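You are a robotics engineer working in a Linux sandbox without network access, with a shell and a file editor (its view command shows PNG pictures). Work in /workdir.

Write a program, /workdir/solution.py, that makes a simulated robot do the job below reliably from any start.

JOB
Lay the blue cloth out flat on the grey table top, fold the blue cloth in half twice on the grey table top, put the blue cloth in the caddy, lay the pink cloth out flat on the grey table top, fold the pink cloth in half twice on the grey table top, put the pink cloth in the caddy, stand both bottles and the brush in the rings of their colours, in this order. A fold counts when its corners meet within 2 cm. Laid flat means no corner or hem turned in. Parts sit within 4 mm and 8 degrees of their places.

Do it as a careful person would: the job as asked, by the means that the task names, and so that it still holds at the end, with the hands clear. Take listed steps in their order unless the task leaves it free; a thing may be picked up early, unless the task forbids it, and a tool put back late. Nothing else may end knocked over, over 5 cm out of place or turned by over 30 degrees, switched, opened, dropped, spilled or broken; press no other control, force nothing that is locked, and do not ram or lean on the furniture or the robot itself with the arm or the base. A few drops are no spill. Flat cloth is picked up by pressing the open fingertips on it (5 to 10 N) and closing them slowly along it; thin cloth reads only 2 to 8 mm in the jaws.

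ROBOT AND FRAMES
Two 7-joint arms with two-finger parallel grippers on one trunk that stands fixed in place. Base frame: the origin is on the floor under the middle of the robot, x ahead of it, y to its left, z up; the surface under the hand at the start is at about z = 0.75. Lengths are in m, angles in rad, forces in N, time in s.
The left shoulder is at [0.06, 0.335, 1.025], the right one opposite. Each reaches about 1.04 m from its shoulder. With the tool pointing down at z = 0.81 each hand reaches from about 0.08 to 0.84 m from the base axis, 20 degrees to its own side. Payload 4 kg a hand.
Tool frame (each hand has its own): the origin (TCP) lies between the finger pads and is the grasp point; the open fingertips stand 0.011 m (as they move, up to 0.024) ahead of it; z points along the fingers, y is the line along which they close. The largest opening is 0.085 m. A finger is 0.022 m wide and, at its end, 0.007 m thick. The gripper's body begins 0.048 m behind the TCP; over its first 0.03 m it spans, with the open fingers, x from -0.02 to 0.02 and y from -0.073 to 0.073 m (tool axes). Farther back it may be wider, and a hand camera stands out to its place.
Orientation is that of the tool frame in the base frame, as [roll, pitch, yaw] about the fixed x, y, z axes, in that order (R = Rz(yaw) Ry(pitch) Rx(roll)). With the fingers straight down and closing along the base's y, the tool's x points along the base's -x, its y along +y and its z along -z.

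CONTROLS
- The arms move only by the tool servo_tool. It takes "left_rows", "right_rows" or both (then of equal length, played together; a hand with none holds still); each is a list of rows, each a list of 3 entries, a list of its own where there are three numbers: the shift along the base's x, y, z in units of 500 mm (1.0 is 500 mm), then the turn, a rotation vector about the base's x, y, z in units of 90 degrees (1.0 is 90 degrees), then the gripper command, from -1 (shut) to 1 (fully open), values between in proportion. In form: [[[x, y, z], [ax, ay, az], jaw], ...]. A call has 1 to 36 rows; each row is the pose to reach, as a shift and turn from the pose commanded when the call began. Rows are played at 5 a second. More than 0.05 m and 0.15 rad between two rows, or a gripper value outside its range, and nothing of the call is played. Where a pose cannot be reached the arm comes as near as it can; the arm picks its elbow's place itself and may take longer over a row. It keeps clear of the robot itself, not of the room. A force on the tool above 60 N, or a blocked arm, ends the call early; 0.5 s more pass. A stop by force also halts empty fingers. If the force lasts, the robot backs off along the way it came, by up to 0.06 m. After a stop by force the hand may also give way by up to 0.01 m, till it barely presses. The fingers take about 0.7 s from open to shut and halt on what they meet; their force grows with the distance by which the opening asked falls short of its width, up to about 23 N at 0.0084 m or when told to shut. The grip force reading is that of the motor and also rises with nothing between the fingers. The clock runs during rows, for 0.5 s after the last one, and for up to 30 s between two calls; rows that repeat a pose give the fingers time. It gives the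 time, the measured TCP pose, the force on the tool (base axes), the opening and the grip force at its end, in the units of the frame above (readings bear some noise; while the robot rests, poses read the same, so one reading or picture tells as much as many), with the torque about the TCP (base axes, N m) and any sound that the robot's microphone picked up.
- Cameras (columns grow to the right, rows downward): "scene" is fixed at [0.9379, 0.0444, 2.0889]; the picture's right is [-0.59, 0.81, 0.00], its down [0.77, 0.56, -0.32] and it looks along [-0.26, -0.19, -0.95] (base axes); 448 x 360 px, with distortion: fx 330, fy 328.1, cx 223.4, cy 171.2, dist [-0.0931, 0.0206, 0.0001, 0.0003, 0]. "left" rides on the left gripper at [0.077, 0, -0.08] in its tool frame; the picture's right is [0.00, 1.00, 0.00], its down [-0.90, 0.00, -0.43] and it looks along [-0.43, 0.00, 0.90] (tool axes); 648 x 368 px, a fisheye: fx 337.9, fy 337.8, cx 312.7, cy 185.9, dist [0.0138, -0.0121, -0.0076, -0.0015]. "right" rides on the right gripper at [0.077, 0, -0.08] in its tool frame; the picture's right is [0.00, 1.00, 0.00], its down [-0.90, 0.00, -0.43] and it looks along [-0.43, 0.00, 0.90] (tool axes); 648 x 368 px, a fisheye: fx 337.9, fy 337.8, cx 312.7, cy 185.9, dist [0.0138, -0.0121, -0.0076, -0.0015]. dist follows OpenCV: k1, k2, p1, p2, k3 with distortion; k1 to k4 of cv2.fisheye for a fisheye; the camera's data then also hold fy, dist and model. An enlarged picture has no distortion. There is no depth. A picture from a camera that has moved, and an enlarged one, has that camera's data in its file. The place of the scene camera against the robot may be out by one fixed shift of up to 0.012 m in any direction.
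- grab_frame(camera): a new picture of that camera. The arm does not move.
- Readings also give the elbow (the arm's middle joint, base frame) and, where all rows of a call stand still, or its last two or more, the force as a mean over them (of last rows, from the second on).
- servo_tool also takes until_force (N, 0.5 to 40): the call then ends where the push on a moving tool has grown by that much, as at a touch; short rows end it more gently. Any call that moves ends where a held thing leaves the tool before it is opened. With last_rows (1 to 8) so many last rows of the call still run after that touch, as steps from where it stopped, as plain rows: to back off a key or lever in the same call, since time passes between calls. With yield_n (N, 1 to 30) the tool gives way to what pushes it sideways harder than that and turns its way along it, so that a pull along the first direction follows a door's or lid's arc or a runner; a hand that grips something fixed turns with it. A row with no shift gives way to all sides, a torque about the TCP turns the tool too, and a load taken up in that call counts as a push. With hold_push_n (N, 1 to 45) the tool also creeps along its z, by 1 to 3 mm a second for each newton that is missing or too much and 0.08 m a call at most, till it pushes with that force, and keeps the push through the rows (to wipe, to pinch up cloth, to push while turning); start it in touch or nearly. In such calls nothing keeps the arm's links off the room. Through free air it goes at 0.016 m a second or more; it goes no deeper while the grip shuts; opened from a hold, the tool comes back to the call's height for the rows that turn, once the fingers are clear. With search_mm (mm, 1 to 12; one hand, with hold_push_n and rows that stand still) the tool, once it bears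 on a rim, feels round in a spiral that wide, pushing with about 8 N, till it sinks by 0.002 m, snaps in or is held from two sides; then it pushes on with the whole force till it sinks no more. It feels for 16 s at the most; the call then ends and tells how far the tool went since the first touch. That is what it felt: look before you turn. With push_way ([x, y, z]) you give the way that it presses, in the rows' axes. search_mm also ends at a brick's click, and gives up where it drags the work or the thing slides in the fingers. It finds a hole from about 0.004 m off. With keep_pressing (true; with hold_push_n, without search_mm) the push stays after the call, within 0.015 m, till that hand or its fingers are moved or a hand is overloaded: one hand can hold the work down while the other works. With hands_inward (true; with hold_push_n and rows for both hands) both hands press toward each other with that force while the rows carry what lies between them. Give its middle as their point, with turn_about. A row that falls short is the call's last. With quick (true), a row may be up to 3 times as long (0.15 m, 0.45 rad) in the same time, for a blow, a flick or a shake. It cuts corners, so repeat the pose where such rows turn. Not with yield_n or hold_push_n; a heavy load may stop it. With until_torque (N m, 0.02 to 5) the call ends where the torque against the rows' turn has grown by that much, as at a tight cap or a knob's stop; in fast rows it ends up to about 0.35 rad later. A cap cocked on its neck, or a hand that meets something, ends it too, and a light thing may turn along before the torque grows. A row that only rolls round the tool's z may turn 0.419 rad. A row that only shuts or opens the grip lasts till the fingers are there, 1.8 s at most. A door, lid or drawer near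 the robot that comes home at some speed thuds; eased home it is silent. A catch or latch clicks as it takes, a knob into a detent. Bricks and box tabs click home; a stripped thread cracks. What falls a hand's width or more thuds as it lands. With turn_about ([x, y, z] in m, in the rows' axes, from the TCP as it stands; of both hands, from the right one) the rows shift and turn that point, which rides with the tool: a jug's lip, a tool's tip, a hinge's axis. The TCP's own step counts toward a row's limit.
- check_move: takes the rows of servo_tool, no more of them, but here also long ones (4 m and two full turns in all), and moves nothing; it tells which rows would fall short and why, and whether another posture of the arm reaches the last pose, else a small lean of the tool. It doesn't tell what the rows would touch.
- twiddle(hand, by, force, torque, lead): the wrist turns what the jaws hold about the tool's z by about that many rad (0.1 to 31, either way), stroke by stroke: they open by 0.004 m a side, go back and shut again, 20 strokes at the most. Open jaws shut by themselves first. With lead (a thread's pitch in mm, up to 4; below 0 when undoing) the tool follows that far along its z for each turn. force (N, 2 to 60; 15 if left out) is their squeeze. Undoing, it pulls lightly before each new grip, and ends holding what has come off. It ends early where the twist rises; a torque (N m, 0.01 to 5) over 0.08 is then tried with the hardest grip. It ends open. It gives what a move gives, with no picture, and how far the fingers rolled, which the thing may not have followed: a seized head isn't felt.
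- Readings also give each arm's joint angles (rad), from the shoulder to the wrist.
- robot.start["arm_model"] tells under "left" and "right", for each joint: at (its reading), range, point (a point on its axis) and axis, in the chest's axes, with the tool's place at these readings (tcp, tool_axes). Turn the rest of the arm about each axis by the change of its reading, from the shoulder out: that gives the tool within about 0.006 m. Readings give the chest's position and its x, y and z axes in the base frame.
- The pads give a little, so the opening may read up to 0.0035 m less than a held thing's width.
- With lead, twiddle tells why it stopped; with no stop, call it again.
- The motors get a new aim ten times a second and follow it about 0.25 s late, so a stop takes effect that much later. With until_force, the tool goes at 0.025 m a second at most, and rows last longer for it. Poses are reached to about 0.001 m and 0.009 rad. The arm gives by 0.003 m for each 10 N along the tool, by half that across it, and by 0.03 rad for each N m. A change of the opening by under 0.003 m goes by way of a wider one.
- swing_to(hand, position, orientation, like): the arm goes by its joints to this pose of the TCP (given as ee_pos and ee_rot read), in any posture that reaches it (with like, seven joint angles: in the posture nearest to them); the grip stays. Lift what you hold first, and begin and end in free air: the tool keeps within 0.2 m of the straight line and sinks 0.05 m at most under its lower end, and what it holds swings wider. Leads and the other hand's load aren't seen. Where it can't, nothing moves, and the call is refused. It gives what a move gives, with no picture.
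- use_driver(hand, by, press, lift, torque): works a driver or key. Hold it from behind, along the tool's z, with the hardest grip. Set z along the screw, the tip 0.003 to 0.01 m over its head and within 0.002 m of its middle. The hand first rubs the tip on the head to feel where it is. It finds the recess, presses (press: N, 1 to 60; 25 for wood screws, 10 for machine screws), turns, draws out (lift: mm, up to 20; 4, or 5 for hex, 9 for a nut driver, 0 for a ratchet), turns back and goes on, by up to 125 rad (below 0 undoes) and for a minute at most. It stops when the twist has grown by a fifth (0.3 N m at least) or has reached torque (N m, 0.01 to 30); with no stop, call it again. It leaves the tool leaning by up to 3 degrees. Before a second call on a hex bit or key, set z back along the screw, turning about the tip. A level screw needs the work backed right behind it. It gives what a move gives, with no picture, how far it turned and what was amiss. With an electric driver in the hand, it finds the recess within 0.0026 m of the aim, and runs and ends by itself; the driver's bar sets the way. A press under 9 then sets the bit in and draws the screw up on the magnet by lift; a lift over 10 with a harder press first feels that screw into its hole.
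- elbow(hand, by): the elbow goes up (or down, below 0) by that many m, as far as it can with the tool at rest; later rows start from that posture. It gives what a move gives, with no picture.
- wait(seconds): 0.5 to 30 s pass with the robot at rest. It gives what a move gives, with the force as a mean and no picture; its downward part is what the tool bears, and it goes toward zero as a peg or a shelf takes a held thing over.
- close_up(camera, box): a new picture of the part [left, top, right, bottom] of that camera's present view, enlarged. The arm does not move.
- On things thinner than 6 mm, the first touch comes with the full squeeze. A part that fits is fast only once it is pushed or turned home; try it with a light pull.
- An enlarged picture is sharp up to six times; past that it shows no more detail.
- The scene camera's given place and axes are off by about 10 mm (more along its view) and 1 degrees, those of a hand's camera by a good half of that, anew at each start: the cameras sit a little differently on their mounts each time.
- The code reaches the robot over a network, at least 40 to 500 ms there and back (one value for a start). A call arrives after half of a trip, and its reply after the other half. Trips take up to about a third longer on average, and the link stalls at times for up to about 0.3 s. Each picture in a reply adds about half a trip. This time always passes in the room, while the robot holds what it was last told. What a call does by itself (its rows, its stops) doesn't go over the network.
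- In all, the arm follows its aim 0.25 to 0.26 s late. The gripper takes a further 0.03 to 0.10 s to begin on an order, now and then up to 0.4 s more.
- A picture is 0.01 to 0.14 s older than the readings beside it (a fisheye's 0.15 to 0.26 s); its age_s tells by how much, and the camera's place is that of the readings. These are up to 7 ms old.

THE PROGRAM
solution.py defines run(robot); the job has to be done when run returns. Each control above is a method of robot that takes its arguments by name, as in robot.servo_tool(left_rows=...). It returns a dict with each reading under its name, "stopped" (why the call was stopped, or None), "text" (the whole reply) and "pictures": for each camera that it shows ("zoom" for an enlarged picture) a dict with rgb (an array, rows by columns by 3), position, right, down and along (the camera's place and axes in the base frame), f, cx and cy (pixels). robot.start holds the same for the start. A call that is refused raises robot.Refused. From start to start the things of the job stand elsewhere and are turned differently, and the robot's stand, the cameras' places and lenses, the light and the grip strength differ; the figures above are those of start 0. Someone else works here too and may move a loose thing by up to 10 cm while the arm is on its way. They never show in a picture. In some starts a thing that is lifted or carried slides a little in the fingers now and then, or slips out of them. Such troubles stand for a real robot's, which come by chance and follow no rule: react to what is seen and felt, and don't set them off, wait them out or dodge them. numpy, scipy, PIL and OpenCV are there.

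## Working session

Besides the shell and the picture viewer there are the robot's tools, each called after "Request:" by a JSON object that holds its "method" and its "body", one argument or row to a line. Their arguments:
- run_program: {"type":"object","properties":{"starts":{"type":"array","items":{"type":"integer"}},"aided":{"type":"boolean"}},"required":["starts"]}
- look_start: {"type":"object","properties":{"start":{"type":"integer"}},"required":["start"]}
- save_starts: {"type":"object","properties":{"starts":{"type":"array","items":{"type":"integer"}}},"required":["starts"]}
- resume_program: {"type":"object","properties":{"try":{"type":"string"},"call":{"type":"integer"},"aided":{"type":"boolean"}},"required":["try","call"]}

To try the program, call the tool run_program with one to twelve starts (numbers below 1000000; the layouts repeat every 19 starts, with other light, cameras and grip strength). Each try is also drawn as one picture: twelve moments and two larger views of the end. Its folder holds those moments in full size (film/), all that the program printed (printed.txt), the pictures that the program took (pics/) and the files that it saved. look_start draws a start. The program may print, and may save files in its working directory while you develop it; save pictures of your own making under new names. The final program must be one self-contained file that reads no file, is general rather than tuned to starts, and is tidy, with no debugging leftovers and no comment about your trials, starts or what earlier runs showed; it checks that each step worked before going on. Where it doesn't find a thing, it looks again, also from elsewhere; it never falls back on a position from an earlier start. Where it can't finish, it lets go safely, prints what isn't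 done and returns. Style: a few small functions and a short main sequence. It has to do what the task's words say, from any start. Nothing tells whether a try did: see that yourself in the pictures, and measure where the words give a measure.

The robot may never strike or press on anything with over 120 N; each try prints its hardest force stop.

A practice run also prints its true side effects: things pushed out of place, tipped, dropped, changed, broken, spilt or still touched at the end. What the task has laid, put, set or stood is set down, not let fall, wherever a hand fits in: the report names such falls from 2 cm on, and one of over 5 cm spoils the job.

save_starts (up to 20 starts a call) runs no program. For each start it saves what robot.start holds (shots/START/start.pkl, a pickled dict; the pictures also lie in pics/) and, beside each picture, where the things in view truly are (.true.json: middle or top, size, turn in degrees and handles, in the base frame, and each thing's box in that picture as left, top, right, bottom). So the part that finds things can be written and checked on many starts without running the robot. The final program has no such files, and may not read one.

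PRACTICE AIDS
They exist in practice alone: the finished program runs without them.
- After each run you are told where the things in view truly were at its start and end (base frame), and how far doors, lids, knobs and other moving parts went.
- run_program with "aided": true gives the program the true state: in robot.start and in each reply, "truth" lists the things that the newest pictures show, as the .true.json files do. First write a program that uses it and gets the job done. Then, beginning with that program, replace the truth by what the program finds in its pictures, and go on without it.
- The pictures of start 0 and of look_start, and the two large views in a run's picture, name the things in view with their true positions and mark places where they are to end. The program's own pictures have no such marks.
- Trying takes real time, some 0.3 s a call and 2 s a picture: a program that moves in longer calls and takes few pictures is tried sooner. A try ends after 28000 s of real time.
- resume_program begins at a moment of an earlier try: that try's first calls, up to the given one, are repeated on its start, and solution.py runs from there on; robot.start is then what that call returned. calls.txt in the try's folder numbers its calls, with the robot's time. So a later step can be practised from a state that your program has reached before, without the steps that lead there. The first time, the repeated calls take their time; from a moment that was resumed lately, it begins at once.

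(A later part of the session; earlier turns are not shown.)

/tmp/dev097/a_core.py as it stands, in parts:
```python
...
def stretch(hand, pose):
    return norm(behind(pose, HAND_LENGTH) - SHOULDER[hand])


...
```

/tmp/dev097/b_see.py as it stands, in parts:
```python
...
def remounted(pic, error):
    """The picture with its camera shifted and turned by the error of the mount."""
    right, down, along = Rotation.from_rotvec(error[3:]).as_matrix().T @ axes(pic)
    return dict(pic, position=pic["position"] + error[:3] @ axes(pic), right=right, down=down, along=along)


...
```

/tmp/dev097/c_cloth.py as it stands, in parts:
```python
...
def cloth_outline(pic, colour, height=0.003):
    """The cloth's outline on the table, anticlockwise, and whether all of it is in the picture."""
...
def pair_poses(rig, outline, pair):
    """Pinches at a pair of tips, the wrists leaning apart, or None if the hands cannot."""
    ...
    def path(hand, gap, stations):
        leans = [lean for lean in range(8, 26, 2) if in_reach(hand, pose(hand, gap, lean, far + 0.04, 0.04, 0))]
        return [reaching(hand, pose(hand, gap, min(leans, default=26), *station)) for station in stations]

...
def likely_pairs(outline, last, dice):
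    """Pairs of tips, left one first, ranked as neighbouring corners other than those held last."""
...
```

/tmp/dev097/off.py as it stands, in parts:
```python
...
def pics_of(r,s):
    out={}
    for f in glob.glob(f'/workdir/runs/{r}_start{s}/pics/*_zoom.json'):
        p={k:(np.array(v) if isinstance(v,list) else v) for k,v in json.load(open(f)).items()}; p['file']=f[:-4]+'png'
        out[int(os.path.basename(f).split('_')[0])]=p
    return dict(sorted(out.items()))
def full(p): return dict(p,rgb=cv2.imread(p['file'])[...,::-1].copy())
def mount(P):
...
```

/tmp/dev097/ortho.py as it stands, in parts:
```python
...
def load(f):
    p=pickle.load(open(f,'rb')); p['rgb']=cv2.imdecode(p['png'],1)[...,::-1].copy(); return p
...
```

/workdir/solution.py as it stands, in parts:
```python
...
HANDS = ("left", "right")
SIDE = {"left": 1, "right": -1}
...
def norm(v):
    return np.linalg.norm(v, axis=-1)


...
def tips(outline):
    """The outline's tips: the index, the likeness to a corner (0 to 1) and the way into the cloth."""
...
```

View /workdir/pics/m.png

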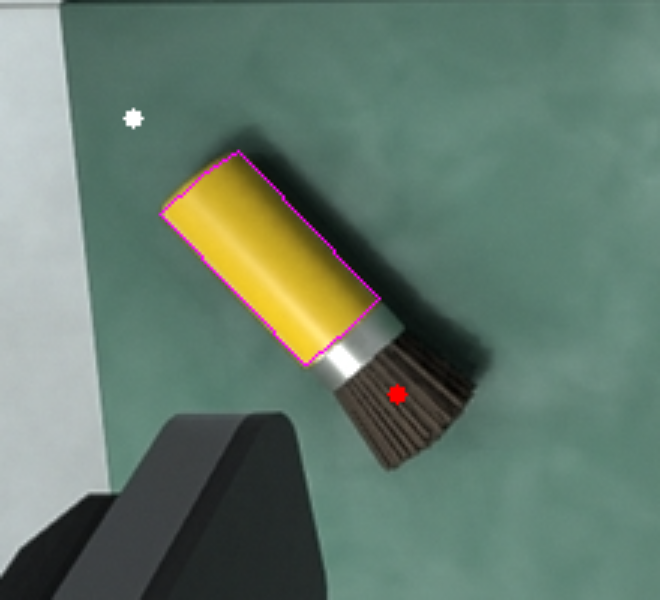

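```bash
cd /workdir && for v in v078 v084; do sed -n '/^def raise_part/,/^def stand_part/p' dev/old/$v/f_stand.py; done; grep -l raise_part runs/*/log.txt | tail -14; python3 - <<'E'
import sys; sys.path.insert(0,'/workdir/dev')
from off import *
P=pics_of('097','123'); e,n,ks=mount(P); print(e,n,ks)
class R: between=-0.025
for k in (799,):
    o,_=cloth_outline(remounted(full(P[k]),e),'pink')
    for pair in likely_pairs(o,[],lambda:0):
        ps=pair_poses(R,o,pair); print(pair.round(3).tolist(), ps and {h:(p.round(3).tolist(),round(stretch(h,p),3)) for h,p in ps.items()})
E
sed -n 745,775p runs/097_start123/calls.txt | tr '\n' ';'
```

```text
def raise_part(rig, part, spot, xy):
    """Lays a fallen part down at xy, takes it again at a slant and swings it upright."""
    yaw = bearing(outward("right", xy)) - 90
    take = reaching("right", make_pose(spot[:2] + (part.grip + 0.005) * heading(spot[2]), 0.007, nearest(spot[2], -180, 180)))
    turn = nearest(take[3] + yaw - spot[2], yaw - 90) - take[3]
    lay = make_pose(xy, 0.007, take[3] + turn, norm(take[4:6]) * heading(bearing(take[4:6]) + turn))
    if grasp(rig, part, take) and rig.move({"right": [reaching("right", changed(p, rise=CLEAR)) for p in (take, lay)]}, 0.1):
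        rig.move({"right": [changed(lay, rise=0.02)]}, speed=0.1)
        lower(rig, lay)
        slanted, upright = holding(xy, 0.01, yaw, lean=45), holding(xy, part.grip - 0.012, yaw, lean=-45)
        loose = [changed(pose, opening=2 * part.radius + 0.012) for pose in (lay, lay, lay, slanted)]
        rig.move({"right": [*loose, slanted, slanted, slanted]})
        if rig.move({"right": [changed(slanted, rise=0.04), changed(upright, rise=0.03)]}, speed=0.1):
            lower(rig, upright)
    release(rig, part)


def stand_part(rig, part, caddy):
def raise_part(rig, part, spot, xy):
    """Lays a fallen part down at xy, takes it again at a slant and swings it upright."""
    yaw = bearing(outward("right", xy)) - 90
    take = reaching("right", make_pose(spot[:2] + (part.grip + 0.005) * heading(spot[2]), 0.007, nearest(spot[2], -180, 180)))
    turn = nearest(take[3] + yaw - spot[2], yaw - 90) - take[3]
    lay = make_pose(xy, 0.007, take[3] + turn, norm(take[4:6]) * heading(bearing(take[4:6]) + turn))
    if grasp(rig, part, take) and rig.move({"right": [reaching("right", changed(p, rise=CLEAR)) for p in (take, lay)]}, 0.1):
        rig.move({"right": [changed(lay, rise=0.02)]}, speed=0.1)
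        lower(rig, lay)
        slanted, upright = holding(xy, 0.01, yaw, lean=45), holding(xy, part.grip - 0.012, yaw, lean=-45)
        loose = [changed(pose, opening=2 * part.radius + 0.012) for pose in (lay, lay, lay, slanted)]
        rig.move({"right": [*loose, slanted, slanted, slanted]})
        if rig.move({"right": [changed(slanted, rise=0.04), changed(upright, rise=0.03)]}, speed=0.1):
            lower(rig, upright)
    release(rig, part)


def stand_part(rig, part, caddy):
runs/037_start4/log.txt
runs/040_start0/log.txt
runs/040_start4/log.txt
runs/040_start5/log.txt
runs/040_start6/log.txt
[-0.00207422 -0.00064064  0.01157207  0.0123135  -0.01002885 -0.01168787] 364 [60, 63, 67, 70, 77, 81, 84, 88]
[[0.496, 0.158], [0.424, -0.126]] {'left': ([0.485, 0.118, 0.751, 255.844, -0.978, -3.879, 0.05], np.float64(0.476)), 'right': ([0.436, -0.111, 0.751, -284.156, 0.978, 3.879, 0.05], np.float64(0.426))}
[[0.571, 0.02], [0.424, -0.126]] {'left': ([0.561, 0.004, 0.751, 225.064, -2.825, -2.832, 0.05], np.float64(0.609)), 'right': ([0.434, -0.11, 0.751, -288.943, 1.299, 3.783, 0.05], np.float64(0.423))}
[[0.557, -0.05], [0.424, -0.126]] None
[[0.496, 0.158], [0.557, -0.05]] {'left': ([0.502, 0.122, 0.751, 286.28, 1.121, -3.84, 0.05], np.float64(0.478)), 'right': ([0.543, -0.035, 0.751, -253.72, -1.121, 3.84, 0.05], np.float64(0.566))}
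[[0.496, 0.158], [0.471, -0.132]] {'left': ([0.484, 0.117, 0.751, 265.079, -0.343, -3.985, 0.05], np.float64(0.472)), 'right': ([0.48, -0.115, 0.751, -274.921, 0.343, 3.985, 0.05], np.float64(0.466))}
[[0.496, 0.158], [0.571, 0.02]] {'left': ([0.503, 0.135, 0.752, 295.705, 3.947, -8.2, 0.05], np.float64(0.451)), 'right': ([0.549, 0.029, 0.752, -241.709, -4.313, 8.013, 0.05], np.float64(0.607))}
[[0.571, 0.02], [0.471, -0.132]] {'left': ([0.56, 0.006, 0.751, 236.888, -3.058, -4.689, 0.05], np.float64(0.602)), 'right': ([0.477, -0.114, 0.751, -292.11, 2.107, 5.187, 0.05], np.float64(0.451))}
745 1625.7 s servo_tool;746 1628.1 s servo_tool;747 1631.2 s servo_tool;748 1634.2 s servo_tool;749 1635.4 s wait;750 1635.5 s close_up;751 1639.4 s servo_tool;752 1641.8 s servo_tool;753 1644.4 s servo_tool;754 1647.4 s servo_tool;755 1648.5 s wait;756 1648.6 s close_up;757 1652.5 s servo_tool;758 1654.7 s servo_tool;759 1657.7 s servo_tool;760 1660.7 s servo_tool;761 1661.8 s wait;762 1661.9 s close_up;763 1665.8 s servo_tool;764 1668.0 s servo_tool;765 1670.6 s servo_tool;766 1673.6 s servo_tool;767 1674.7 s wait;768 1674.8 s close_up;769 1678.7 s servo_tool;770 1681.8 s servo_tool;771 1685.1 s servo_tool;772 1688.2 s servo_tool;773 1689.2 s wait;774 1689.3 s close_up;775 1692.7 s servo_tool;
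```

View /workdir/runs/097_start123/film.png

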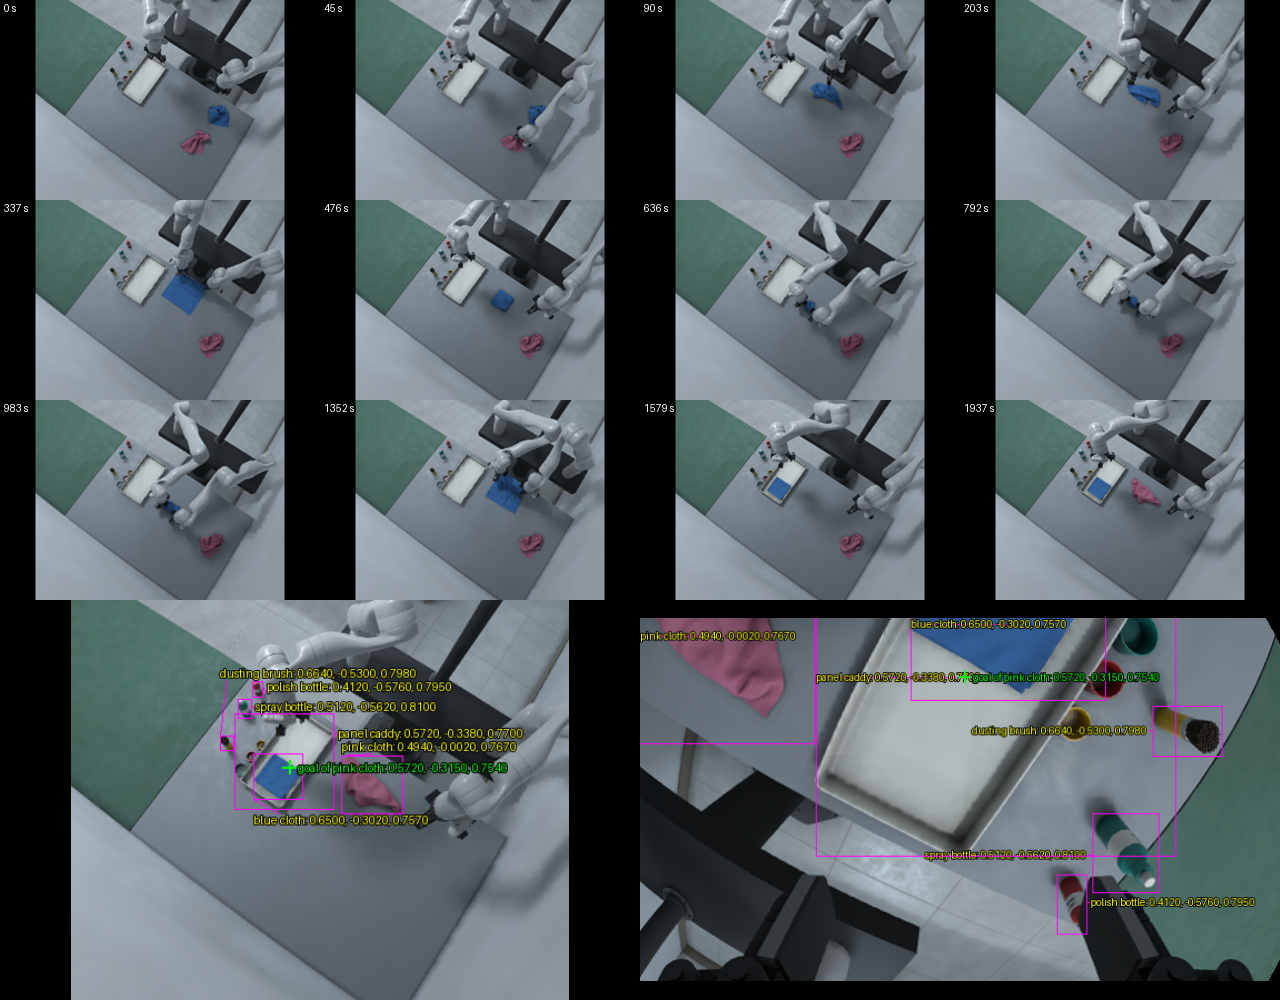

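```bash
cd /workdir && grep -c swing_to runs/097_*/calls.txt | tr '\n' ' '; grep "swing_to\|elbow" runs/097_start123/calls.txt | tr '\n' ';'; python3 - <<'E'
import glob,re,numpy as np
R={'left':[],'right':[]}; V=[]
for f in sorted(glob.glob('/workdir/runs/09[45]_*/log.txt')):
    L=open(f).read().split('\n')
    for i,l in enumerate(L):
        w=l.split()
        if len(w)>20 and w[3]=='travel':
            h=w[4]; q=list(map(float,w[w.index('q')+1:w.index('q')+8])); e=float(w[w.index('elb')+1])
            if w[5]=='0.520' and w[7]=='1.010': R[h].append(q+[e])
            if h=='right' and w[8]=='-90': V.append(q+[e])
            if int(w[13])>11: print(f[14:27],*w[:1],*w[4:14],q,e,[x for x in L[i:i+3] if 'TEXT' in x][0][10:130] if any('TEXT' in x for x in L[i:i+3]) else '')
np.set_printoptions(suppress=True)
for h,v in (*R.items(),('view',V)): print(h,len(v)); print(np.percentile(v,[0,5,25,50,75,95,100],axis=0).round(2))
E
```

```text
runs/097_start114/calls.txt:8 runs/097_start115/calls.txt:7 runs/097_start116/calls.txt:10 runs/097_start117/calls.txt:3 runs/097_start119/calls.txt:3 runs/097_start120/calls.txt:3 runs/097_start121/calls.txt:12 runs/097_start122/calls.txt:8 runs/097_start123/calls.txt:5 runs/097_start125/calls.txt:5 runs/097_start129/calls.txt:9 runs/097_start130/calls.txt:4 14 29.8 s elbow;18 34.0 s elbow;28 58.6 s elbow;32 62.8 s elbow;178 359.5 s swing_to;182 368.1 s swing_to;215 436.7 s swing_to;231 476.1 s swing_to;234 477.3 s elbow;238 481.7 s elbow;656 1443.0 s swing_to;723 1580.2 s elbow;727 1584.8 s elbow;094_start76/l #541 right 0.526 0.146 0.770 -207 0 0 0.085 miss 88 [1.1, 1.1, 1.1, 1.0, -1.0, 1.5, -0.7] 0.01 right hand out of reach, approached as far as the arm can: row 10 (row 10: the arm would meet the other arm; short by 0.
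094_start76/l #543 right 0.526 0.146 0.770 -207 0 0 0.085 miss 91 [0.9, 0.9, 0.5, 1.0, -0.4, 1.3, -1.0] -0.06 right hand out of reach, approached as far as the arm can: row 9 (row 9: the arm would meet the other arm; short by 0.02
094_start77/l #264 right 0.506 -0.020 1.050 -90 -0 15 0.085 miss 12 [-0.1, 1.1, -1.9, 1.2, 1.1, 1.7, 0.3] -0.38 
094_start78/l #507 right 0.449 -0.021 1.050 -90 -0 15 0.085 miss 12 [-0.2, 0.7, -1.4, 1.4, 0.6, 1.3, 0.5] -0.39 right joints allow a turn about the tool's z of: [4.014, -2.967]
094_start81/l #47 right 0.520 -0.222 1.010 -150 0 0 0.085 miss 12 [0.1, 0.4, -0.1, 1.4, 0.0, 1.4, 0.3] -0.32 
094_start81/l #547 right 0.498 -0.031 1.050 -90 -0 15 0.085 miss 12 [-0.2, 1.0, -1.8, 1.3, 1.0, 1.6, 0.3] -0.4 
094_start82/l #496 right 0.596 -0.032 1.050 -90 -0 15 0.085 miss 14 [-0.0, 1.0, -1.6, 0.9, 1.0, 1.7, 0.6] -0.35 right joints allow a turn about the tool's z of: [4.014, -2.443]
094_start84/l #356 right 0.490 -0.022 1.050 -90 -0 15 0.085 miss 12 [-0.2, 1.0, -1.7, 1.3, 0.9, 1.6, 0.3] -0.39 
094_start85/l #243 right 0.531 0.132 0.770 -137 0 0 0.085 miss 71 [1.0, 1.0, 0.6, 1.0, -0.5, 1.3, 0.3] -0.04 right hand out of reach, approached as far as the arm can: row 6 (row 6: the arm would meet the other arm; short by 0.01
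094_start85/l #245 right 0.531 0.132 0.770 -137 0 0 0.085 miss 74 [1.0, 1.0, 0.6, 1.0, -0.5, 1.3, 0.3] -0.04 right hand out of reach, approached as far as the arm can: row 9 (row 9: the arm would meet the other arm; short by 0.01
094_start92/l #299 right 0.601 -0.021 1.050 -90 -0 15 0.085 miss 12 [0.0, 1.0, -1.5, 0.8, 0.9, 1.7, 0.7] -0.33 right joints allow a turn about the tool's z of: [4.014, -2.443]
095_start100/ #282 right 0.512 -0.033 1.050 -90 -0 15 0.085 miss 12 [-0.2, 1.0, -1.7, 1.2, 0.9, 1.6, 0.4] -0.4 
095_start101/ #179 right 0.590 -0.030 1.050 -90 -0 15 0.085 miss 12 [-0.0, 1.0, -1.6, 0.9, 1.0, 1.7, 0.6] -0.36 right joints allow a turn about the tool's z of: [4.014, -2.443]
095_start105/ #342 right 0.494 -0.031 1.050 -90 -0 15 0.085 miss 12 [-0.2, 1.0, -1.7, 1.3, 1.0, 1.6, 0.3] -0.4 
095_start107/ #294 left 0.520 0.201 1.010 250 0 0 0.085 miss 12 [0.3, 0.4, 0.0, 1.4, -0.0, 1.3, -1.5] 0.29 
095_start109/ #200 right 0.543 -0.027 1.050 -90 -0 15 0.085 miss 12 [-0.1, 1.0, -1.7, 1.1, 1.0, 1.7, 0.4] -0.38 
095_start109/ #378 right 0.544 -0.022 1.050 -90 -0 15 0.085 miss 12 [-0.1, 1.0, -1.7, 1.1, 1.0, 1.7, 0.5] -0.37 
095_start113/ #180 right 0.560 -0.026 1.050 -90 -0 15 0.085 miss 12 [-0.1, 1.0, -1.6, 1.0, 1.0, 1.7, 0.5] -0.37 right joints allow a turn about the tool's z of: [4.014, -2.618]
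095_start95/l #323 left 0.520 0.200 1.010 250 0 0 0.085 miss 15 [0.2, 0.4, -0.1, 1.4, 0.0, 1.3, -1.5] 0.29 left joints allow a turn about the tool's z of: [5.411, -1.745] | right joints allow a turn about the tool's z of: [4.53
095_start95/l #394 right 0.546 -0.029 1.050 -90 -0 15 0.085 miss 12 [-0.1, 1.0, -1.7, 1.1, 1.0, 1.7, 0.4] -0.38 right joints allow a turn about the tool's z of: [4.014, -2.618]
left 868
[[-0.6   0.4  -0.9   1.2  -0.7   1.3  -1.9   0.09]
 [-0.3   0.4  -0.6   1.4  -0.46  1.3  -1.7   0.19]
 [-0.1   0.4  -0.3   1.4  -0.1   1.3  -1.5   0.28]
 [ 0.1   0.4   0.    1.4   0.    1.4  -1.3   0.31]
 [ 0.3   0.4   0.3   1.4   0.1   1.4  -1.2   0.35]
 [ 0.8   0.6   1.06  1.5   0.3   1.4  -1.    0.39]
 [ 1.1   0.7   1.4   1.5   0.4   1.6  -0.6   0.45]]
right 216
[[-0.7   0.4  -1.7   1.3  -0.5   1.3  -0.5  -0.56]
 [-0.7   0.4  -1.6   1.3  -0.3   1.3  -0.32 -0.54]
 [-0.4   0.4  -1.2   1.3   0.1   1.4  -0.2  -0.44]
 [-0.2   0.5  -0.6   1.4   0.3   1.4   0.1  -0.38]
 [ 0.1   0.7  -0.1   1.4   0.6   1.5   0.4  -0.31]
 [ 0.7   0.9   0.8   1.4   0.9   1.7   0.7  -0.22]
 [ 0.9   0.9   1.1   1.5   1.    1.8   0.8  -0.15]]
view 1427
[[-1.4   0.   -2.3   0.4  -0.7   0.   -1.2  -0.71]
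 [-0.8   0.3  -1.8   0.6  -0.3   1.2   0.2  -0.59]
 [-0.2   0.6  -1.6   1.    0.1   1.4   0.5  -0.41]
 [ 0.    0.7  -1.1   1.2   0.4   1.5   0.7  -0.35]
 [ 0.2   0.9  -0.6   1.3   0.8   1.6   1.   -0.3 ]
 [ 0.7   1.1   0.2   1.6   1.1   1.9   1.7  -0.19]
 [ 1.6   1.6   1.    2.5   1.8   2.1   2.2  -0.05]]
```

```bash
cd /workdir && cat > /tmp/l.py <<'E'
import sys,glob; sys.path.insert(0,'/workdir/dev'); sys.path.insert(0,'/workdir')
from ortho import load
from solution import *
D=[]
for d in sorted(glob.glob('/workdir/runs/09[45]_*')):
    sp=False;last={};seq=[];taut=0;w_=''
    for l in open(d+'/log.txt'):
        w=l.split()
        if len(w)>12 and w[3]=='let_go': last[w[4]]=np.array([float(w[5]),float(w[6])])
        if l.startswith('WIDTHS'): w_='/'.join('%.0f'%(1000*x) for x in eval(l[7:]))
        if l.startswith('spread'): sp=True
        if l.startswith('SEEN'):
            if sp and len(last)==2:
                p=load(f'{d}/{w[1]}.pkl'); o,_=cloth_outline(p,w[4]); T=o[[t[0] for t in tips(o)]]
                e=[(T[np.argmin(norm(T-last[h]+[0.04,-0.02*SIDE[h]]))]-last[h])*[1,SIDE[h]] for h in HANDS]; D+=e
                seq.append('%.2f>%s g%.0f w%s %s'%(cov,w[6],100*norm(last['left']-last['right']),w_,''.join('y' if norm(x+[0.075,0])<0.06 else 'N' for x in e)))
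            sp=False;last={};cov=float(w[6])
    print(d[-8:],' | '.join(seq))
print(np.percentile(D,[5,25,50,75,95],axis=0).round(3))
E
python3 /tmp/l.py
```

```text
_start76 0.36>0.48 g23 w2/2 Ny | 0.48>0.85 g21 w2/2 yN | 0.85>0.75 g21 w2/2 Ny | 0.70>0.99 g22 w2/2 yy | 0.29>0.48 g32 w2/2 Ny | 0.48>0.48 g19 w2/2 NN | 0.48>0.45 g32 w2/2 NN | 0.45>0.49 g19 w2/2 Ny | 0.49>0.47 g18 w4/2 NN | 0.49>0.47 g17 w2/9 NN | 0.48>0.49 g18 w3/2 NN | 0.49>0.49 g18 w3/2 NN | 0.49>0.82 g21 w2/2 yN | 0.22>0.47 g12 w2/2 NN | 0.49>0.65 g28 w2/2 yN | 0.65>0.96 g21 w2/2 yN
_start77 0.29>0.34 g22 w7/2 Ny | 0.34>0.74 g21 w2/2 Ny | 0.72>0.89 g23 w2/2 yy | 0.23>0.37 g16 w2/2 Ny | 0.37>0.36 g14 w3/3 Ny | 0.36>0.95 g21 w2/2 Ny | 0.32>0.41 g16 w2/2 Ny | 0.41>0.92 g20 w2/2 yy
_start78 0.25>0.35 g26 w3/3 yy | 0.35>0.70 g22 w2/2 yy | 0.68>0.69 g18 w3/2 Ny | 0.67>0.79 g18 w3/3 NN | 0.31>0.35 g19 w2/2 yN | 0.35>0.51 g27 w6/3 NN | 0.51>0.86 g22 w2/2 Ny | 0.22>0.44 g24 w2/2 Ny | 0.44>0.63 g22 w2/2 yy | 0.63>0.58 g22 w2/2 yy | 0.58>0.61 g21 w2/3 NN | 0.61>1.00 g21 w2/2 yy
_start79 0.39>0.63 g27 w7/2 Ny | 0.63>0.97 g22 w2/2 yy | 0.30>0.61 g22 w2/7 Ny | 0.61>1.00 g22 w2/2 yN
_start80 0.37>0.60 g27 w2/2 Ny | 0.60>0.97 g23 w2/8 yy | 0.31>0.50 g28 w3/2 Ny | 0.50>0.70 g22 w2/3 Ny | 0.68>0.73 g19 w2/2 Ny | 0.73>0.90 g19 w6/2 NN
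_start81 0.29>0.47 g27 w9/3 yN | 0.46>0.46 g24 w2/2 yy | 0.48>0.77 g19 w2/3 yN | 0.76>1.00 g22 w2/3 NN | 0.38>0.42 g32 w3/2 Ny | 0.42>0.42 g18 w3/2 NN | 0.41>0.44 g21 w2/2 Ny | 0.44>0.46 g22 w10/2 Ny | 0.46>0.44 g20 w3/3 NN | 0.44>0.43 g19 w4/3 NN | 0.43>0.90 g22 w11/2 NN | 0.24>0.78 g21 w3/2 Ny
_start82 0.40>0.44 g34 w9/2 yy | 0.44>0.46 g19 w2/2 NN | 0.46>0.88 g20 w2/3 NN | 0.37>0.61 g31 w2/2 yy | 0.61>0.89 g20 w2/2 Ny | 0.21>0.53 g23 w4/8 Ny | 0.53>0.86 g19 w2/2 NN
_start83 0.34>0.91 g20 w3/2 Ny | 0.24>0.54 g19 w4/3 yN | 0.55>0.98 g23 w2/2 yy | 0.30>0.35 g11 w2/2 Ny | 0.35>0.40 g12 w3/2 NN | 0.41>0.65 g27 w2/2 yy | 0.65>1.00 g21 w10/2 Ny | 0.29>0.62 g24 w3/2 Ny | 0.62>1.00 g23 w2/2 yy
_start84 0.29>0.62 g27 w2/8 yy | 0.62>0.97 g23 w2/2 yy | 0.28>0.45 g17 w2/3 NN | 0.45>0.77 g18 w2/2 yy | 0.26>0.30 g23 w2/3 yy | 0.30>0.42 g24 w2/2 yy | 0.42>0.41 g23 w2/3 NN | 0.41>0.45 g32 w1/2 yN | 0.45>0.47 g22 w1/2 yy | 0.47>0.78 g20 w2/8 yy | 0.25>0.78 g21 w2/2 yN | 0.77>0.99 g22 w2/8 yy
_start85 0.38>0.48 g32 w2/2 yy | 0.48>0.99 g22 w2/2 NN | 0.33>0.44 g24 w2/2 yy | 0.44>0.99 g22 w8/2 Ny
_start87 0.28>0.43 g27 w3/2 Ny | 0.43>0.77 g22 w5/2 yy | 0.77>0.83 g18 w3/2 yy | 0.30>0.68 g24 w6/2 NN | 0.68>0.94 g18 w2/2 yy
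_start92 0.39>0.63 g26 w2/2 yy | 0.63>1.00 g22 w2/2 NN | 0.31>0.60 g26 w3/9 yy | 0.53>0.86 g22 w2/2 yy | 0.28>0.57 g21 w3/2 NN | 0.57>0.52 g28 w3/2 yy | 0.52>0.56 g22 w3/2 NN | 0.56>0.93 g23 w2/8 NN
start100 0.26>0.41 g32 w2/3 Ny | 0.41>0.47 g19 w3/2 NN | 0.47>0.54 g20 w2/2 Ny | 0.54>0.95 g21 w2/2 Ny | 0.30>0.63 g25 w3/2 NN | 0.63>0.98 g23 w2/2 yN | 0.36>0.62 g28 w2/2 yy | 0.62>1.00 g23 w2/2 yy
start101 0.38>1.01 g20 w2/2 Ny | 0.34>0.44 g27 w2/2 yy | 0.44>0.50 g14 w2/2 yy | 0.50>0.48 g21 w2/2 Ny | 0.48>0.50 g16 w4/3 yN | 0.52>1.01 g23 w6/2 yy
start102 0.38>0.86 g20 w10/2 Ny | 0.78>0.96 g23 w2/2 Ny | 0.32>0.65 g27 w3/2 yy | 0.65>0.98 g21 w2/2 yy | 0.28>0.57 g21 w2/7 yy | 0.57>0.88 g20 w2/2 Ny | 0.33>0.47 g27 w6/2 Ny | 0.47>0.60 g21 w3/2 yN | 0.64>0.93 g22 w2/2 Ny
start103 0.44>0.87 g22 w2/2 yN | 0.28>0.75 g18 w3/8 NN
start105 0.35>0.55 g32 w2/9 yy | 0.55>0.97 g22 w2/2 yy | 0.38>0.45 g29 w2/2 Ny | 0.45>0.95 g22 w2/2 yN
start107 0.29>0.48 g33 w2/2 yy | 0.48>0.96 g22 w2/2 yN | 0.40>0.91 g20 w3/9 NN
start109 0.28>0.36 g19 w8/2 Ny | 0.36>0.72 g23 w4/2 Ny | 0.72>0.99 g22 w2/2 yN | 0.22>0.44 g23 w2/7 Ny | 0.44>0.83 g20 w2/2 yN | 0.83>1.01 g22 w2/2 yy
start110 0.30>0.58 g20 w7/2 Ny | 0.58>0.58 g28 w2/2 yN | 0.56>0.91 g15 w1/2 NN | 0.34>0.64 g13 w2/2 yy | 0.64>0.67 g14 w2/2 yy | 0.62>0.68 g23 w2/3 NN | 0.68>0.68 g23 w2/4 yN | 0.68>0.68 g22 w2/8 NN | 0.68>0.67 g23 w2/4 yN | 0.67>0.77 g24 w2/2 yy
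start113 0.34>0.68 g25 w2/3 yy | 0.68>0.97 g22 w2/2 yy | 0.31>0.52 g26 w3/2 yN | 0.54>0.57 g24 w3/2 yy | 0.55>0.89 g20 w2/2 yy
_start95 0.36>0.86 g22 w2/2 yy | 0.42>0.53 g30 w2/2 yy | 0.37>0.64 g32 w2/2 yy | 0.64>0.87 g21 w9/2 NN
_start97 0.37>0.66 g32 w2/1 yy | 0.66>0.91 g23 w1/2 yy | 0.97>1.01 g22 w2/2 yN | 0.42>0.91 g21 w2/2 Ny | 0.32>0.39 g21 w2/2 yN | 0.39>0.43 g20 w2/2 Ny | 0.43>0.84 g22 w2/2 NN
_start99 0.31>0.63 g25 w2/3 NN | 0.63>1.01 g23 w2/1 Ny | 0.26>0.30 g20 w2/2 NN | 0.30>0.55 g35 w8/2 yy | 0.55>0.97 g22 w2/8 Ny
[[-0.055 -0.006]
 [-0.036  0.008]
 [-0.022  0.015]
 [-0.008  0.022]
 [ 0.01   0.036]]
```

```bash
cd /workdir && python3 - <<'E'
import cv2,glob,os,numpy as np
rows=[]
for s,k in ((121,199),(121,649),(121,753),(121,403),(116,348),(122,669)):
    fs=sorted((int(os.path.basename(f).split('_')[0]),f) for f in glob.glob(f'/workdir/runs/097_start{s}/pics/*.png'))
    f=[x for x in fs if k-24<x[0]<=k]; h=[x for x in f if 'zoom' not in x[1]]
    print(s,[os.path.basename(x[1])[:-4] for x in f])
    ims=[cv2.resize(cv2.imread(x[1])[60:,120:520],(330,250)) for x in h[:2]+h[-2:]]+[cv2.resize(cv2.imread(f[-1][1])[120:540,110:530],(250,250))]
    rows.append(np.hstack([cv2.convertScaleAbs(m,alpha=min(2,125/m.mean())) for m in ims]))
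cv2.imwrite('pics/m.png',np.vstack(rows))
E
```

```text
121 ['188_left', '189_right', '193_left', '194_right', '199_zoom']
121 ['631_left', '632_right', '635_left', '636_right', '639_left', '640_right', '643_left', '644_right', '649_zoom']
121 ['732_zoom', '742_left', '743_right', '746_left', '747_right', '753_zoom']
121 ['384_left', '385_right', '388_left', '389_right', '392_left', '393_right', '396_left', '397_right', '403_zoom']
116 ['328_zoom', '337_left', '338_right', '341_left', '342_right', '348_zoom']
122 ['651_zoom', '659_left', '660_right', '663_left', '664_right', '669_zoom']
```

View /workdir/pics/m.png

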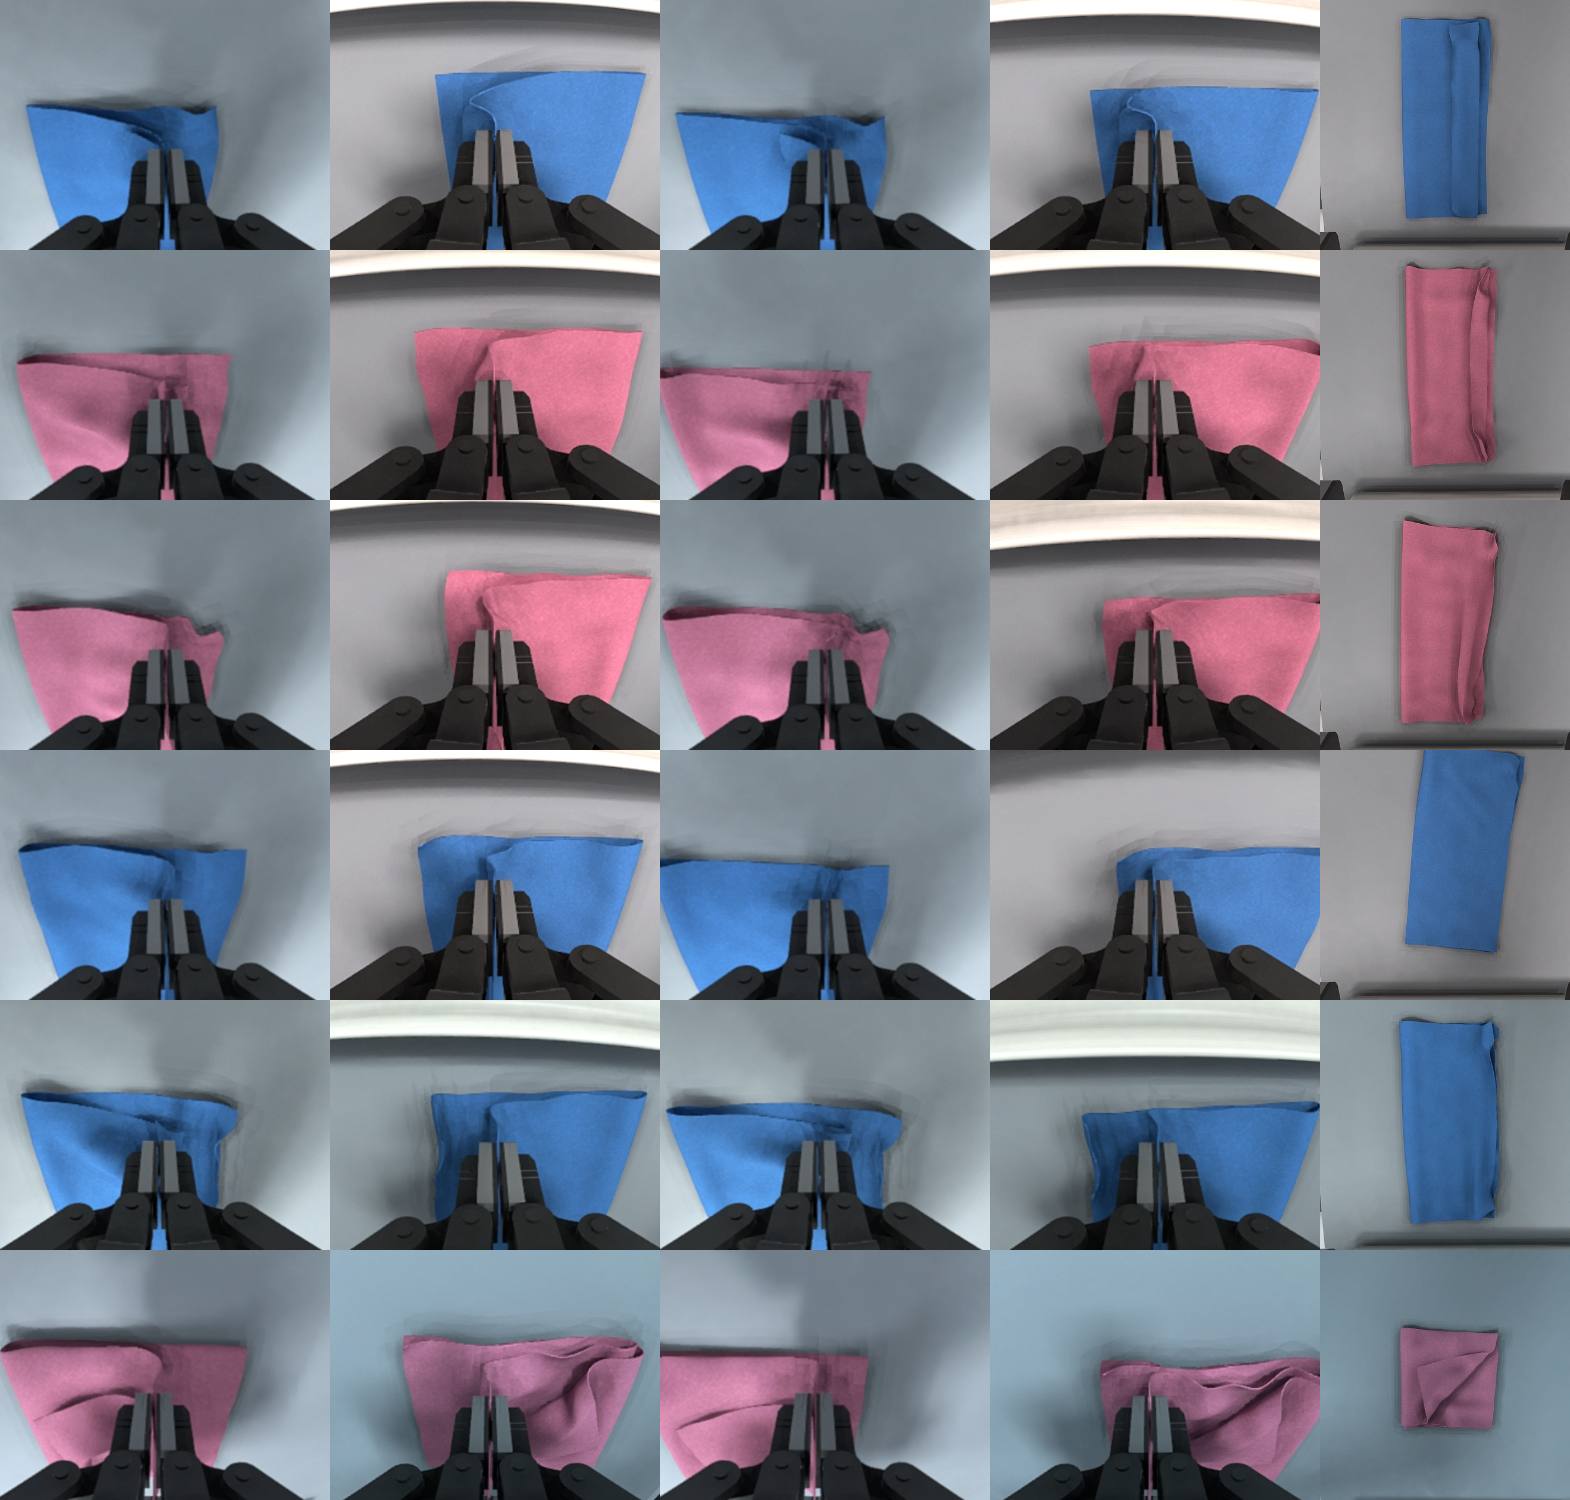

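```bash
cd /workdir && for s in 0 4 5 6; do echo $s; grep -B8 "^raise_part" runs/040_start$s/log.txt | cut -c1-150 | head -10; done; ls -d runs/03[6-9]* runs/04[0-2]* | tr '\n' ' '; cat dev/e_parts.py | sed -n 18,60p; cat dev/final.py
```

```text
0
part_in (pic, yellow, [0.5907, -0.4756]) -> [0.476, -0.6874, 225.2075]
   #84 t=159 w222 travel right 0.440 -0.724 0.885 -135 0 0 0.050 miss 3 w 0.0501 F [-1.0, -0.7, 0.6] q -1.3 1.0 -1.3 1.3 1.0 1.5 0.9 elb -0.68  
   #85 t=165 w229 lower right 0.440 -0.724 0.757 -135 0 0 0.050 miss 1 w 0.0501 F [-0.3, -0.3, 0.0] q -1.3 1.2 -1.1 1.4 1.1 1.2 0.9 elb -0.71  
   #86 t=168 w232 grasp right 0.440 -0.724 0.757 -135 0 0 0.000 miss 1 w 0.0264 F [-0.1, 0.0, 0.1] q -1.3 1.2 -1.1 1.4 1.1 1.2 0.9 elb -0.71  
WIDTHS [0.0264]
   #87 t=170 w234 raise_part right 0.486 -0.122 0.892 -63 0 0 0.000 miss 603 w 0.0001 F [-0.1, -0.6, 1.2] q -1.3 1.0 -1.3 1.3 1.0 1.4 0.9 elb -0.68 NO
     TEXT right joints allow a turn about the tool's z of: [5.236, -2.269] | stopped in row 8 (right hand): the held thing left the tool; the commande
   #88 t=172 w235 release right 0.441 -0.723 0.890 -135 0 -0 0.046 miss 2 w 0.0465 F [0.7, -0.7, 0.3] q -1.3 1.0 -1.3 1.3 1.0 1.5 0.9 elb -0.68  
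raise_part (, yellow, [0.476, -0.6874, 225.2075], [0.4861, -0.1224]) -> None
--
4
WIDTHS [0.0264]
   #89 t=182 w273 raise_part right 0.421 -0.074 0.892 -234 0 0 0.000 miss 2 w 0.0264 F [0.2, 0.3, -0.7] q 1.1 0.5 0.7 1.7 -0.4 1.0 -1.2 elb -0.14  
   #90 t=184 w276 raise_part right 0.421 -0.074 0.777 -234 0 0 0.000 miss 2 w 0.0264 F [-0.4, 0.1, 0.6] q 1.0 0.7 0.6 1.9 -0.6 0.7 -1.1 elb -0.10  
   #91 t=186 w277 lower right 0.421 -0.074 0.757 -234 0 0 0.000 miss 3 w 0.0264 F [0.2, -0.2, 0.0] q 1.0 0.7 0.6 1.9 -0.6 0.7 -1.0 elb -0.10 NOTOK in 
   #92 t=194 w286 raise_part right 0.416 -0.067 0.760 -54 -26 36 0.000 miss 1 w 0.0264 F [0.0, 0.1, 2.8] q -0.3 1.1 -0.7 1.7 -0.1 0.9 2.0 elb -0.44  
   #93 t=198 w291 raise_part right 0.427 -0.082 0.814 -54 26 -36 0.000 miss 2 w 0.0264 F [-0.1, -0.3, -1.0] q 1.2 0.8 0.1 1.7 0.7 1.1 0.6 elb -0.04  
   #94 t=200 w294 lower right 0.427 -0.082 0.784 -54 26 -36 0.000 miss 6 w 0.0264 F [-0.4, -0.3, 1.1] q 1.2 0.9 0.1 1.7 0.7 1.1 0.6 elb -0.03 NOTOK in
   #95 t=203 w296 release right 0.405 -0.054 0.885 -54 26 -37 0.046 miss 1 w 0.0458 F [0.9, -0.9, 0.3] q 1.2 0.7 0.1 1.6 0.7 1.3 0.7 elb -0.07  
raise_part (, yellow, [0.6235, -0.5265, 288.3309], [0.4215, -0.0743]) -> None
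--
5
WIDTHS [0.0296]
   #52 t=95 w141 raise_part right 0.435 0.027 0.892 -46 0 0 0.000 miss 1 w 0.0296 F [-0.7, 0.3, -1.2] q 0.2 0.8 -1.0 1.4 0.7 1.3 1.0 elb -0.27  
   #53 t=97 w144 raise_part right 0.435 0.027 0.777 -46 0 0 0.000 miss 1 w 0.0296 F [-0.1, 0.5, 0.5] q 0.3 1.0 -0.9 1.6 0.9 1.1 0.9 elb -0.25  
   #54 t=99 w147 lower right 0.435 0.027 0.757 -46 0 0 0.000 miss 1 w 0.0296 F [0.2, 0.1, 0.7] q 0.3 1.0 -0.9 1.6 0.9 1.0 0.9 elb -0.24  
   #55 t=103 w152 raise_part right 0.429 0.034 0.760 -46 -31 32 0.000 miss 1 w 0.0296 F [-0.6, -0.6, -0.6] q -0.2 1.5 -1.2 1.4 0.6 1.1 1.5 elb -0.41  
   #56 t=106 w159 raise_part right 0.442 0.020 0.814 -46 31 -32 0.000 miss 1 w 0.0296 F [-1.0, 0.7, -1.0] q 0.9 1.0 -0.6 1.4 1.1 1.6 0.5 elb -0.06  
   #57 t=108 w161 lower right 0.442 0.020 0.784 -46 31 -32 0.000 miss 11 w 0.0296 F [1.0, 0.6, -0.1] q 0.9 1.1 -0.6 1.4 1.1 1.5 0.5 elb -0.05 NOTOK in
   #58 t=111 w163 release right 0.417 0.046 0.885 -46 31 -32 0.050 miss 0 w 0.0502 F [0.8, -0.1, -0.7] q 0.9 0.9 -0.6 1.3 1.0 1.7 0.6 elb -0.06  
raise_part (, red, [0.5562, -0.4224, 262.3533], [0.4353, 0.0269]) -> None
6
WIDTHS [0.0302]
   #58 t=111 w186 raise_part right 0.534 -0.022 0.892 -237 0 0 0.000 miss 1 w 0.0302 F [-0.7, -0.6, -0.5] q 1.1 1.0 1.2 1.3 -0.9 1.5 -1.0 elb -0.02  
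   #59 t=113 w189 raise_part right 0.534 -0.022 0.777 -237 0 0 0.000 miss 2 w 0.0302 F [-1.5, 0.8, -0.3] q 1.1 1.1 1.2 1.4 -1.0 1.3 -0.9 elb 0.01  
   #60 t=115 w191 lower right 0.534 -0.022 0.757 -237 0 0 0.000 miss 1 w 0.0302 F [0.3, 1.2, 0.0] q 1.1 1.1 1.1 1.4 -1.1 1.2 -0.9 elb 0.01  
   #61 t=123 w200 raise_part right 0.529 -0.015 0.760 -57 -25 38 0.000 miss 1 w 0.0304 F [0.1, 0.3, 2.7] q 0.3 1.1 0.3 1.2 -1.0 1.4 2.5 elb -0.21  
   #62 t=127 w205 raise_part right 0.539 -0.030 0.814 -57 25 -38 0.000 miss 1 w 0.0304 F [-0.4, 0.7, -0.3] q 1.4 1.2 1.0 1.2 -0.2 1.2 1.5 elb 0.06  
   #63 t=129 w207 lower right 0.539 -0.030 0.784 -57 25 -38 0.000 miss 0 w 0.0304 F [-0.1, 0.2, -0.7] q 1.4 1.3 1.0 1.2 -0.2 1.1 1.5 elb 0.07  
   #64 t=131 w211 release right 0.519 -0.000 0.885 -57 25 -38 0.050 miss 1 w 0.0503 F [0.3, 1.5, -0.5] q 1.4 1.2 1.1 1.1 -0.2 1.4 1.5 elb 0.05  
raise_part (, red, [0.6325, -0.4957, 284.9537], [0.5339, -0.0223]) -> None
runs/036_start13 runs/036_start16 runs/036_start3 runs/036_start7 runs/037_start1 runs/037_start13 runs/037_start16 runs/037_start3 runs/037_start4 runs/037_start7 runs/038_start17 runs/038_start4 runs/039_start17 runs/040_start0 runs/040_start11 runs/040_start4 runs/040_start5 runs/040_start6 runs/040_start8 runs/041_start2 runs/042_start2     return caddy[:2] + offset[0] * heading(caddy[2]) + offset[1] * heading(caddy[2] + 90)


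def ring_profile(part):
    return [(height, 1000 * part.radius + 4, 1) for height in (2, 1000 * RING_RIM)]


def silhouette(pic, profile, spot):
    """Where a thing shows its colour if it stands at (x, y), or lies from there toward an angle."""
    axis, rest = (Z, 0) if len(spot) == 2 else (np.r_[heading(spot[2]), 0], profile[0][1] / 1000)
    side = unit(np.cross(axis, Z if rest else X))
    circle = heading(np.arange(0, 360, 15)).T @ [side, np.cross(axis, side)]
    rims = np.array([at(spot, rest) + (height * axis + radius * circle) / 1000 for height, radius, _ in profile])
    image, pixels = np.zeros(pic["rgb"].shape[:2], np.uint8), (16 * pixels_of(pic, rims)).astype(np.int32)
    for i in np.argsort(-norm((rims[1:] + rims[:-1]).mean(axis=1) / 2 - pic["position"])):
        cv2.fillConvexPoly(image, cv2.convexHull(np.vstack(pixels[i:i + 2])), profile[i + 1][2], shift=4)
    return image


def sightings(pic, colour, profile, lying=False, skip=np.inf):
    """Spots where a thing of that colour and profile may be, each with its fit (1 at best), the best first."""
    mask, found = colour_mask(pic, colour), []
    _, labels, stats, centres = cv2.connectedComponentsWithStats(mask)
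    gain, areas = cv2.GaussianBlur(mask.astype(np.float32), (0, 0), 2), stats[:, cv2.CC_STAT_AREA]
    likely = (areas > 80) & (norm(on_plane(pic, np.nan_to_num(centres), RIM / 2) - skip) > 0.025)
    for blob in [i for i in np.argsort(-areas) if i and likely[i]][:4]:
        for along, angle in itertools.product((0.02, 0.075), range(0, 360, 60) if lying else [0]):
            xy = on_plane(pic, centres[blob], 0.02 if lying else along)[0]
            spot = np.r_[xy - along * heading(angle), angle] if lying else xy
            simplex = spot + FIRST_STEPS[:len(spot) + 1, :len(spot)]
            spot = minimize(lambda s: -cv2.mean(gain, silhouette(pic, profile, s))[0], spot, method="Nelder-Mead",
                            options=dict(initial_simplex=simplex, maxfev=30 * len(spot))).x
            covered = labels[silhouette(pic, profile, spot) > 0]
            union = np.sum(covered == 0) + areas[np.unique(covered[covered > 0])].sum()
            found.append((np.sum(covered > 0) / (union + 60), spot))
    return sorted(found, key=lambda sighting: -sighting[0])


def caddy_in(pic):
    """The caddy's middle and turn, by its three empty rings, or None."""
    offsets, fits = np.array([part.ring for part in PARTS]), [(0.008, None)]
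    rings = [[xy for fit, xy in sightings(pic, part.colour, ring_profile(part)) if fit > 0.3] for part in PARTS]
    for spots in map(np.array, itertools.product(*rings)):
import glob,re
s=''.join(open(f).read() for f in sorted(glob.glob('/workdir/dev/[a-m]_*.py')))
s=''.join(l for l in s.splitlines(True) if not (l.lstrip().startswith('log(') or l.rstrip().endswith('# dbg')))
open('/workdir/solution.py','w').write(s)
print(len(s.splitlines()),[ (i+1,len(l)) for i,l in enumerate(s.splitlines()) if len(l)>125])
```

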